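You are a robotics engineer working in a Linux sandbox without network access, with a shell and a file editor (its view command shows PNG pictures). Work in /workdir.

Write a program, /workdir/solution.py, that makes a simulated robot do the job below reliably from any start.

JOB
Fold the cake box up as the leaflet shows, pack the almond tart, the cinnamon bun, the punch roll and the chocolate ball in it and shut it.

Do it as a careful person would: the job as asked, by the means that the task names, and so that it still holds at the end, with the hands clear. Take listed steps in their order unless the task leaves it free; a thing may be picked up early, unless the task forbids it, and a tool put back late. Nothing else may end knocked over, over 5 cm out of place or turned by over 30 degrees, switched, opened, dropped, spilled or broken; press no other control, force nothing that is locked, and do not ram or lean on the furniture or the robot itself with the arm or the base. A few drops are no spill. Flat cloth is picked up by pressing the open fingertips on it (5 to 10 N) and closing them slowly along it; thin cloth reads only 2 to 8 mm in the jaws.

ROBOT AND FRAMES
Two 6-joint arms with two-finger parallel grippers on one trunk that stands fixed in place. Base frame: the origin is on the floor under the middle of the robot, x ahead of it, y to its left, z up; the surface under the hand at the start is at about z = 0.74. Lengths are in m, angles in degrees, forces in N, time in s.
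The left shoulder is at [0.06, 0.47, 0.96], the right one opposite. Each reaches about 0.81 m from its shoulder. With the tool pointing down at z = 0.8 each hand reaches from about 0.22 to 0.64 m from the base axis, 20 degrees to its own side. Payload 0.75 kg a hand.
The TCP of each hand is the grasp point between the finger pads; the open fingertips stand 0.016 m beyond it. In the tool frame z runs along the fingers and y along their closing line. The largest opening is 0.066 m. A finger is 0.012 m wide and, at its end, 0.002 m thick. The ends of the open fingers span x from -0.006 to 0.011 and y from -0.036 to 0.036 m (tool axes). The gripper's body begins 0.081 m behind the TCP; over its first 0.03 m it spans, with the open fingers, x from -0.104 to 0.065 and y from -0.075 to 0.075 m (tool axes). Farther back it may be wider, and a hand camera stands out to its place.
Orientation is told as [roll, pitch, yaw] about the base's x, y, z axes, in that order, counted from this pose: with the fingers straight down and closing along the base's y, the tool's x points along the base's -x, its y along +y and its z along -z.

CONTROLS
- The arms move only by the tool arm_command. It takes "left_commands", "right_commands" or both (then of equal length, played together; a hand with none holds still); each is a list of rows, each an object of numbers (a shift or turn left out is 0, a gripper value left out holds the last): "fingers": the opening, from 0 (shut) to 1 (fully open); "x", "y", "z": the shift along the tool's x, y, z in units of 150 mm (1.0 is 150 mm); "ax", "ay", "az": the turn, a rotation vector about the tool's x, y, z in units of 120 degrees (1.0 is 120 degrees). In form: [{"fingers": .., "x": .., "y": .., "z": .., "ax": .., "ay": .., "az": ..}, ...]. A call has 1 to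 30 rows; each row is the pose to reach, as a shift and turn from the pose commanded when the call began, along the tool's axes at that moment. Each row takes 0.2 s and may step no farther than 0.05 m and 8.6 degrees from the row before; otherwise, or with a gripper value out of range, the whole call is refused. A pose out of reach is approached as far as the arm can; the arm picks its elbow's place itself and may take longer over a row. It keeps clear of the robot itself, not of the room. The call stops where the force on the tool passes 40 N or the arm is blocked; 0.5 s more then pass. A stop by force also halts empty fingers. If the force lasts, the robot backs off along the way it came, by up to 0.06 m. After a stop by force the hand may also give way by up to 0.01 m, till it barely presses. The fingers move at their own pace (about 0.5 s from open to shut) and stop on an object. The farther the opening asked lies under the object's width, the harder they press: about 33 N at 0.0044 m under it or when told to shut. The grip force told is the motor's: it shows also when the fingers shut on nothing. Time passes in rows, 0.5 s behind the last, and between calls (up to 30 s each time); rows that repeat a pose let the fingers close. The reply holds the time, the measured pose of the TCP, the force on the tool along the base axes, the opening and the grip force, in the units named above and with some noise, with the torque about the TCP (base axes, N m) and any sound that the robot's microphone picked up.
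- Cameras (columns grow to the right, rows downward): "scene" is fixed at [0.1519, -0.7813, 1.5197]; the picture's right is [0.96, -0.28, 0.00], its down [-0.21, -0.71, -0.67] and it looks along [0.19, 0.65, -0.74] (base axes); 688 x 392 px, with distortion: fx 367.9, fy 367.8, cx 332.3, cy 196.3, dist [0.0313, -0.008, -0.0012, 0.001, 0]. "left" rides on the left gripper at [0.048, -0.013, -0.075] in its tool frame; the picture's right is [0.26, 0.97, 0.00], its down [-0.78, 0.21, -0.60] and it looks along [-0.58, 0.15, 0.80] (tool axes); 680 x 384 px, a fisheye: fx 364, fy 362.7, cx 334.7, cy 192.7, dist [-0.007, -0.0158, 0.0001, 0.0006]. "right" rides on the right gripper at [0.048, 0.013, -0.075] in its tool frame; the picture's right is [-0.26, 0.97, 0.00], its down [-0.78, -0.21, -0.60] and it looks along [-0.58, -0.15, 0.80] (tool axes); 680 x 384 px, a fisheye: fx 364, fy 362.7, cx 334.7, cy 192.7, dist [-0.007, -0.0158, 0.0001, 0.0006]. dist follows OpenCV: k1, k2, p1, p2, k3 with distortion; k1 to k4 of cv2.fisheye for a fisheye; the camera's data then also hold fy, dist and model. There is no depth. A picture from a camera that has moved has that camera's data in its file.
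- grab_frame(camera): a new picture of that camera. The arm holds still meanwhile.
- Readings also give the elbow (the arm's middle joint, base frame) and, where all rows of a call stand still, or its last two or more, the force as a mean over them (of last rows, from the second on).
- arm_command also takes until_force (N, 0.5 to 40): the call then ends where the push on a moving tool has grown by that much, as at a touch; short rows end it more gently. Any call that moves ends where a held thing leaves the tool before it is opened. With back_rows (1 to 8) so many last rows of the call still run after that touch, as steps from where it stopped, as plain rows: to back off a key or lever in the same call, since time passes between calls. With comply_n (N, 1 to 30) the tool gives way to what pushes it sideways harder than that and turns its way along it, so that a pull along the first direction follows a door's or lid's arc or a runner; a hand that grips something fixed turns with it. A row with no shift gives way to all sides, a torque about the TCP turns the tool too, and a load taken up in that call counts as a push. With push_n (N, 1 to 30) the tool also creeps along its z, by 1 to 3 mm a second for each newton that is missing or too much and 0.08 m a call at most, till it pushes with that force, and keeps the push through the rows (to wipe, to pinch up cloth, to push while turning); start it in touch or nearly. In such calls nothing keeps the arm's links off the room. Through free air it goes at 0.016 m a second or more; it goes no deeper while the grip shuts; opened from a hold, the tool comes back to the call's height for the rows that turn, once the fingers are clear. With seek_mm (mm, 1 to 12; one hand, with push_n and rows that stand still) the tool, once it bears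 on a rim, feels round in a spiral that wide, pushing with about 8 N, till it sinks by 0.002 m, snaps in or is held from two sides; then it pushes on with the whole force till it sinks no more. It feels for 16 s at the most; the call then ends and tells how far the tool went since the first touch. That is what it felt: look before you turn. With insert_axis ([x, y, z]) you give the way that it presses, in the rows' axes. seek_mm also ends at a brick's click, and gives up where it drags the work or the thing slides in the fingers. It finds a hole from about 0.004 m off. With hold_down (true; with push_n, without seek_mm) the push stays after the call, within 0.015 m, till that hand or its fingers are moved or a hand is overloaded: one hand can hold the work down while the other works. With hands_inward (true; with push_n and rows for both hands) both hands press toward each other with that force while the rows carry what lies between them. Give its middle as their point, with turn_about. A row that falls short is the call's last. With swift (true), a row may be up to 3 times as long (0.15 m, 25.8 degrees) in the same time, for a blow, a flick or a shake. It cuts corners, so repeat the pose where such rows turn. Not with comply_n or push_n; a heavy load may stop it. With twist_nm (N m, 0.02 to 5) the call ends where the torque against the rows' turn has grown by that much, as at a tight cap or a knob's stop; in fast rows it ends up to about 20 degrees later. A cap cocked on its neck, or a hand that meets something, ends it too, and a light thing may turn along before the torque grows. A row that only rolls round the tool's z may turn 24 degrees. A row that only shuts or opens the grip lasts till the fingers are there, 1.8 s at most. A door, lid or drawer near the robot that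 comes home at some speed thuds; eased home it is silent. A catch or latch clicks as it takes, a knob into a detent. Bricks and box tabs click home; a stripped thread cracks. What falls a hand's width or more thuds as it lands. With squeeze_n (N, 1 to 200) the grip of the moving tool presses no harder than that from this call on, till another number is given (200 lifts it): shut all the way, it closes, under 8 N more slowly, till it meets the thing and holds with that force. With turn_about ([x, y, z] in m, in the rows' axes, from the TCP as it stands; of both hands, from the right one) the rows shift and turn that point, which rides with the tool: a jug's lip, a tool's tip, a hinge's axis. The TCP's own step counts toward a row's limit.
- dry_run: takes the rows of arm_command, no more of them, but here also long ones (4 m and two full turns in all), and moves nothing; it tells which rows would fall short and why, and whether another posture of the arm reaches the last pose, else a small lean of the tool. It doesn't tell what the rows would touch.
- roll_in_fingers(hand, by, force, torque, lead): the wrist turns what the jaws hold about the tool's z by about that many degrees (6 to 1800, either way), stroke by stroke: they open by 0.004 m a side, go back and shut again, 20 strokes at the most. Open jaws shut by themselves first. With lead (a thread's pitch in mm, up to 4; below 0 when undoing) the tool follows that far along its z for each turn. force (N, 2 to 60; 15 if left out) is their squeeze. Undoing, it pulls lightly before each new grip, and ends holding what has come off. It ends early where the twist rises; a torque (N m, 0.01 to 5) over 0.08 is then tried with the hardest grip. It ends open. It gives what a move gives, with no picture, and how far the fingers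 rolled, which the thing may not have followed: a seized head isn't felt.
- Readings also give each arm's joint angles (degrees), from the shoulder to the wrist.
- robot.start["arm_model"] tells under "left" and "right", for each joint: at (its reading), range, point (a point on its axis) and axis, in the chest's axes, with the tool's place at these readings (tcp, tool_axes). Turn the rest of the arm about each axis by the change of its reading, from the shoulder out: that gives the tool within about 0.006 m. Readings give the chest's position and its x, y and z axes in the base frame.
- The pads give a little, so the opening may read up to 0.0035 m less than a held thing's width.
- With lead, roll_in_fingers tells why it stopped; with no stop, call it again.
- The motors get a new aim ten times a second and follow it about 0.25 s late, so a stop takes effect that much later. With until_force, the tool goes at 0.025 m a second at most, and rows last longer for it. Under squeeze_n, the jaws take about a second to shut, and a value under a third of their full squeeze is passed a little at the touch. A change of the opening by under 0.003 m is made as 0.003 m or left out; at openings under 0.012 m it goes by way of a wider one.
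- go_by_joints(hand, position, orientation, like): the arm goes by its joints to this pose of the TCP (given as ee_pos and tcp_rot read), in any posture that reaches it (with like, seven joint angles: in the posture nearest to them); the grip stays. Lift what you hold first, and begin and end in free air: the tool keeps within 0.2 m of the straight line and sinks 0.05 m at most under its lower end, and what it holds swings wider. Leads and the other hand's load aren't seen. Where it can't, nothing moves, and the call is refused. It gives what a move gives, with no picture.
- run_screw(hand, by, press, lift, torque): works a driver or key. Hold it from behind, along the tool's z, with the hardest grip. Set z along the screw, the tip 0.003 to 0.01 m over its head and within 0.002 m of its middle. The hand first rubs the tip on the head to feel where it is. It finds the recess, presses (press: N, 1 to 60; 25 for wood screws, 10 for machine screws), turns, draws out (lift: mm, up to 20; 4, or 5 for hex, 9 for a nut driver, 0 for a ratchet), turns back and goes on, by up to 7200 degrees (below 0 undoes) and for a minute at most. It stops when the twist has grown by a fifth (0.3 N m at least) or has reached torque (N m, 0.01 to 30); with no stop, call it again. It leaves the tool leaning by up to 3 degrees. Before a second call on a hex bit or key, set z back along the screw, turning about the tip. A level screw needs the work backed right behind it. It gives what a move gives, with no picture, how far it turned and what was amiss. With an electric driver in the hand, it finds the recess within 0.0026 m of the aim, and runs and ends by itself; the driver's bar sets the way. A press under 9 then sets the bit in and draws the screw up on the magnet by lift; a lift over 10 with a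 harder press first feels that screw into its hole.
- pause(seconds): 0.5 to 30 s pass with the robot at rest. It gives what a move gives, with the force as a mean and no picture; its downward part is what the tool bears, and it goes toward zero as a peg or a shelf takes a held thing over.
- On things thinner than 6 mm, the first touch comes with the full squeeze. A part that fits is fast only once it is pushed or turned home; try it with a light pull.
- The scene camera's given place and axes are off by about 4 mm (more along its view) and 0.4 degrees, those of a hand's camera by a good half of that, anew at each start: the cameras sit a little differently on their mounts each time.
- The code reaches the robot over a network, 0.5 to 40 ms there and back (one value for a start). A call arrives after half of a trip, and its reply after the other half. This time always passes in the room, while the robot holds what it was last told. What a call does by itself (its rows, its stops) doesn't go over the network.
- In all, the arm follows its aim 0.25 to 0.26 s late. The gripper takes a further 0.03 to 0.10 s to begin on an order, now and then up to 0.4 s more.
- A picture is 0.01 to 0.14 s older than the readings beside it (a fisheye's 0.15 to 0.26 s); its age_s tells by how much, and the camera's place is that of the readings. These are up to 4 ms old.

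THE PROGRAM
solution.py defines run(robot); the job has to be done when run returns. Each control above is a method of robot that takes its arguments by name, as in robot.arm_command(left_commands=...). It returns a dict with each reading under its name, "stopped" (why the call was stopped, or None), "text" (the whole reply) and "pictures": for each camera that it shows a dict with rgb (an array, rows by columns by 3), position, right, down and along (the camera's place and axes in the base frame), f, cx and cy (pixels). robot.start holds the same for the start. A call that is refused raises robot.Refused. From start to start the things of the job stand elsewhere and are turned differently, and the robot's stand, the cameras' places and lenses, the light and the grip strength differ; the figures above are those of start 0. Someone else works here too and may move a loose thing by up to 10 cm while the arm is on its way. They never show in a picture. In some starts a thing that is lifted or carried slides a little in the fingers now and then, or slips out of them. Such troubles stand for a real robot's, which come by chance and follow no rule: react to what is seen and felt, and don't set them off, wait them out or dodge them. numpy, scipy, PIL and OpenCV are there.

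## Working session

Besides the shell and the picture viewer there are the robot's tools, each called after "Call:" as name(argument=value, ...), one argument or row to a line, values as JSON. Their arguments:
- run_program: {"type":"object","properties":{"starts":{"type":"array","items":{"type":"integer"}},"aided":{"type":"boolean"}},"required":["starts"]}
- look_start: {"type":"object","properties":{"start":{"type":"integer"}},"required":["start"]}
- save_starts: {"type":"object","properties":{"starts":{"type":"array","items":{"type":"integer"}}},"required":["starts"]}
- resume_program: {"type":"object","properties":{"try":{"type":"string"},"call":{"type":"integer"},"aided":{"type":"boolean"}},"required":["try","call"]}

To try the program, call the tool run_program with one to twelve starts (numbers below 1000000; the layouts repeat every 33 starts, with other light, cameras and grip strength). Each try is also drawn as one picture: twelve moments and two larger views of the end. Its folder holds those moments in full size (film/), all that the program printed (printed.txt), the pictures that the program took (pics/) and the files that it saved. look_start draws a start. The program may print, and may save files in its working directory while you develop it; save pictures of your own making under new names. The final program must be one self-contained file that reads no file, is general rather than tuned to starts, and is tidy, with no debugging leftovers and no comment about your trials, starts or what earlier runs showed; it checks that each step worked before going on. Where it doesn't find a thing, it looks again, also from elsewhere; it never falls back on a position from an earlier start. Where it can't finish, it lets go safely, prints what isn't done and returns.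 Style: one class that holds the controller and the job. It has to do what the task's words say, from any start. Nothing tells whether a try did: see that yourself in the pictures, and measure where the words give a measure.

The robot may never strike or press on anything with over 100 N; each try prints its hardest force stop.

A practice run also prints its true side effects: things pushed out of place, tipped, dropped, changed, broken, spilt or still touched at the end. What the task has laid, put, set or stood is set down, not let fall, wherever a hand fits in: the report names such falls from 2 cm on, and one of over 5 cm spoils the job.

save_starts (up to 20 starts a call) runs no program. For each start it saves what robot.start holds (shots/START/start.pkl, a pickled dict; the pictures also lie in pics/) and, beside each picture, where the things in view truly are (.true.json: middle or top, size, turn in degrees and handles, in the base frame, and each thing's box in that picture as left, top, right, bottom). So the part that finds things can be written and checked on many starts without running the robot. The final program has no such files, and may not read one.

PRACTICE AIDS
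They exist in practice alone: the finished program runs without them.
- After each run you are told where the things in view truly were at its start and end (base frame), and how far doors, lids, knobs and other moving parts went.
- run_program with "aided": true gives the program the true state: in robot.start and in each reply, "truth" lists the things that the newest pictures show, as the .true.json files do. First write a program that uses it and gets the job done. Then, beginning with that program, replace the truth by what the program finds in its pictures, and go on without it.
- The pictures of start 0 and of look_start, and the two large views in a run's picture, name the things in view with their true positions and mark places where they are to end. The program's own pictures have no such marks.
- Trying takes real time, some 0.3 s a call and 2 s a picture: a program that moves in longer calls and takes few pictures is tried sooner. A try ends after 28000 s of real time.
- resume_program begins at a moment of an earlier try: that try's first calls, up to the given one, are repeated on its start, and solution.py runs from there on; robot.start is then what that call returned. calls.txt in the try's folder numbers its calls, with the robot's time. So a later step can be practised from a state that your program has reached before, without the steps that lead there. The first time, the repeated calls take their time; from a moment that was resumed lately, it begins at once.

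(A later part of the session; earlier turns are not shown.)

View /workdir/ends2.jpg

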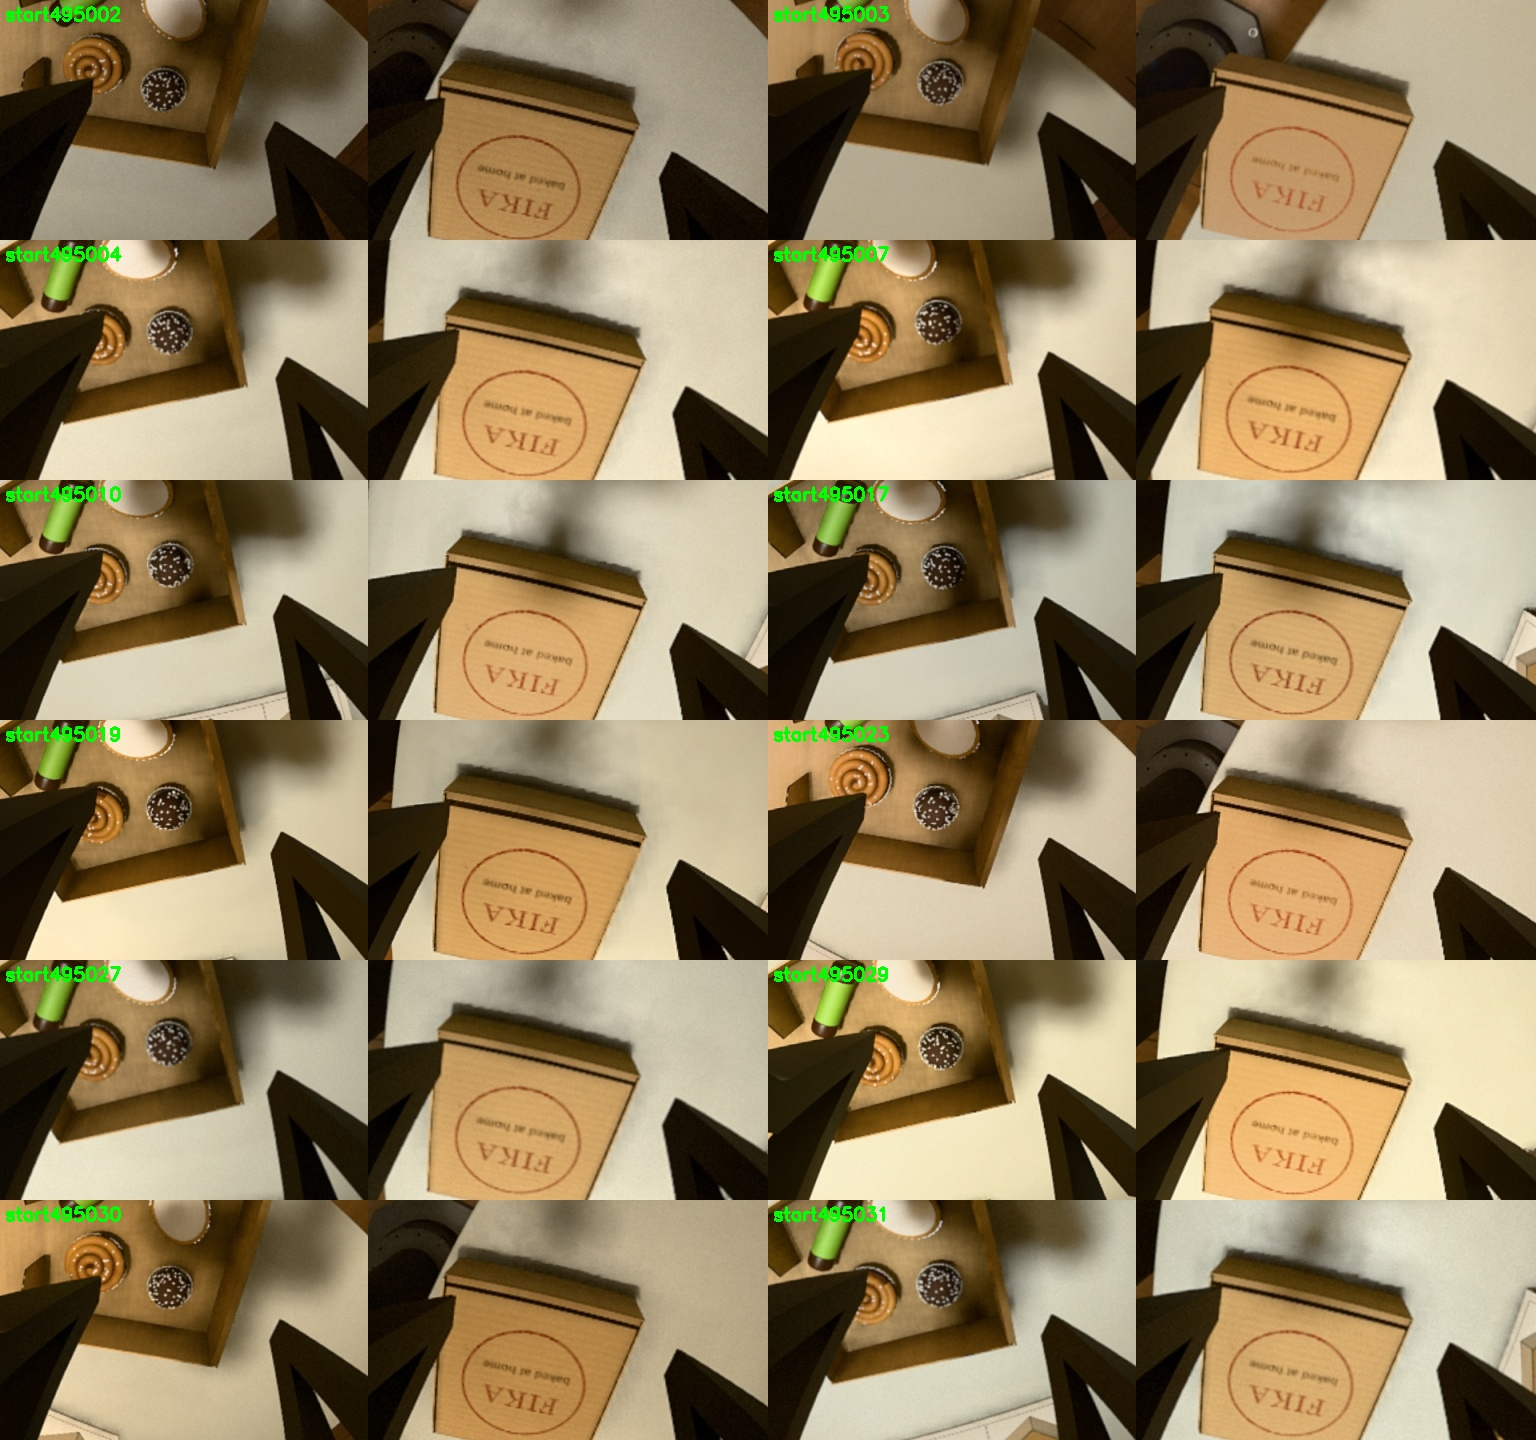

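View /workdir/ends.jpg

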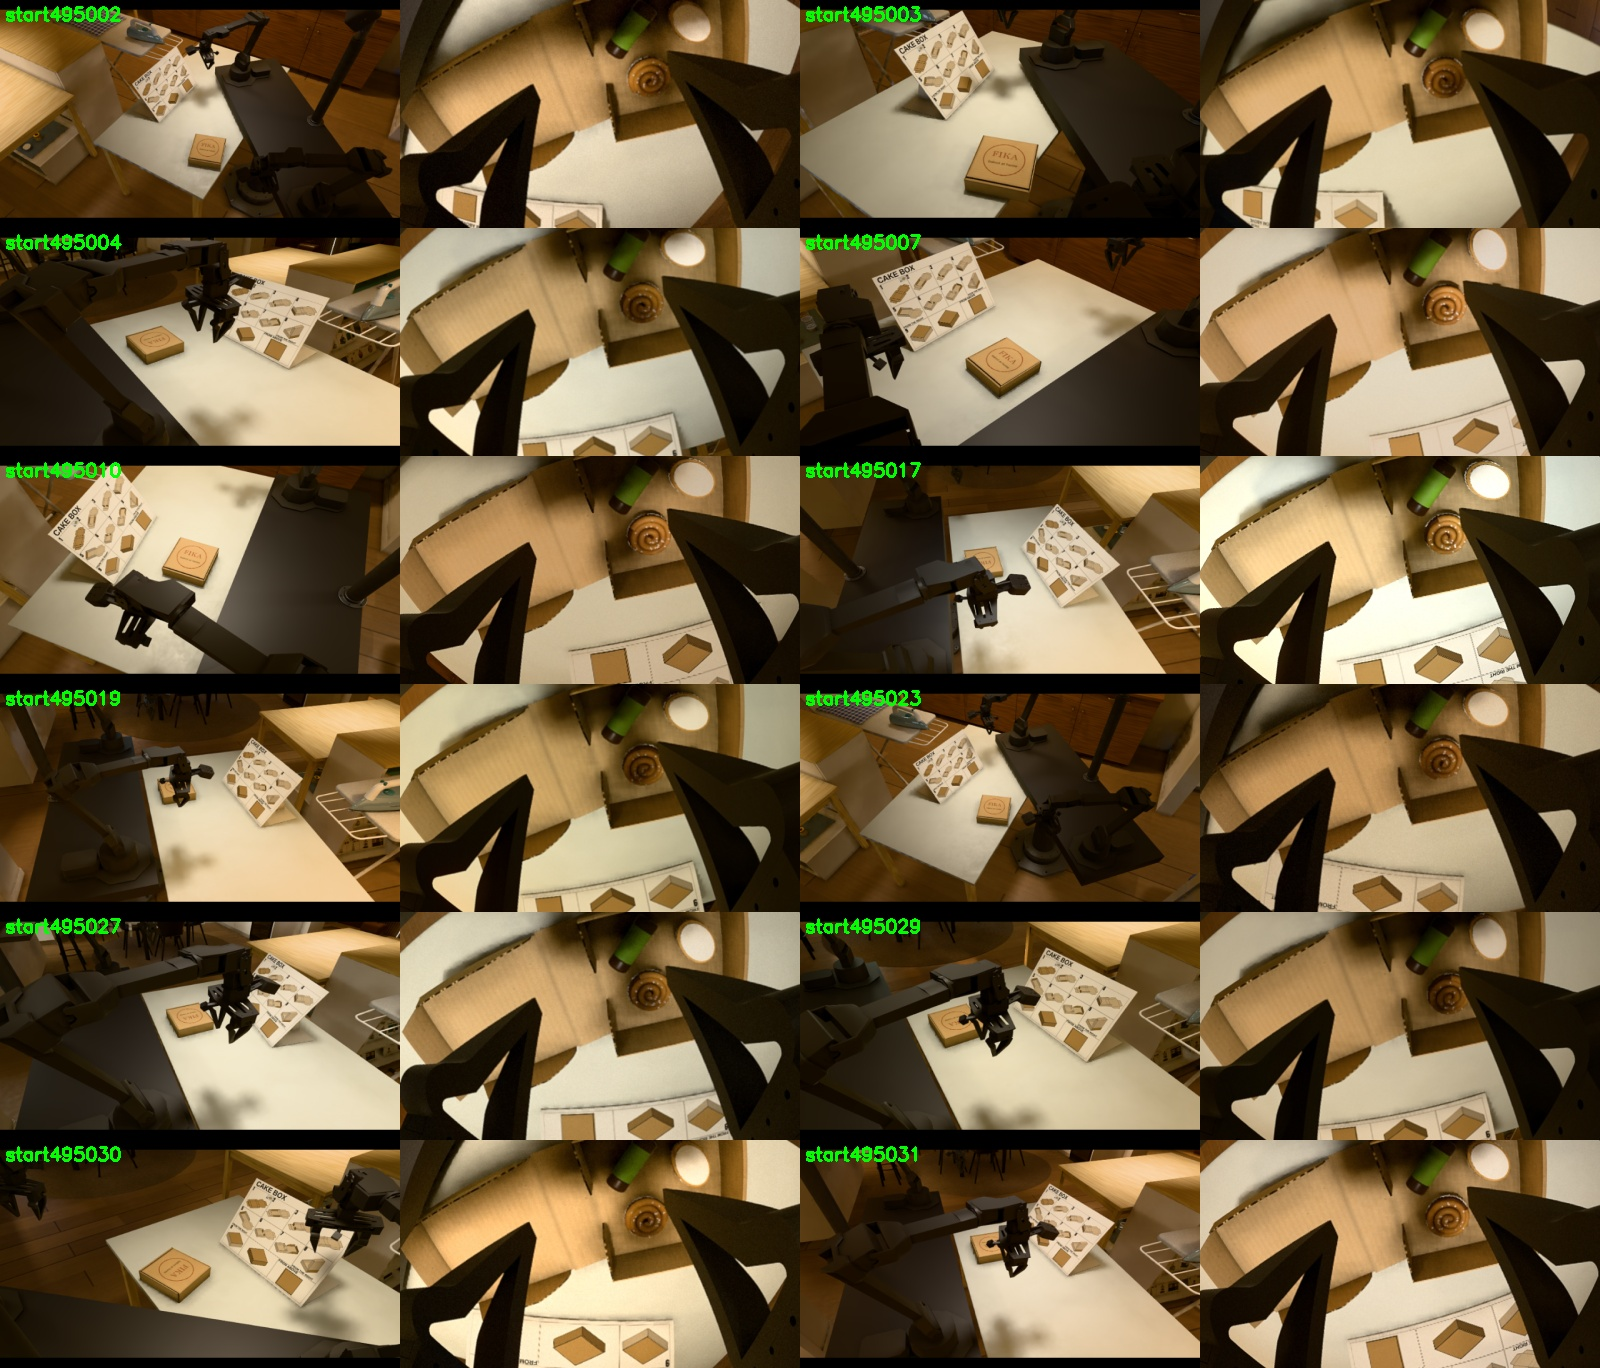

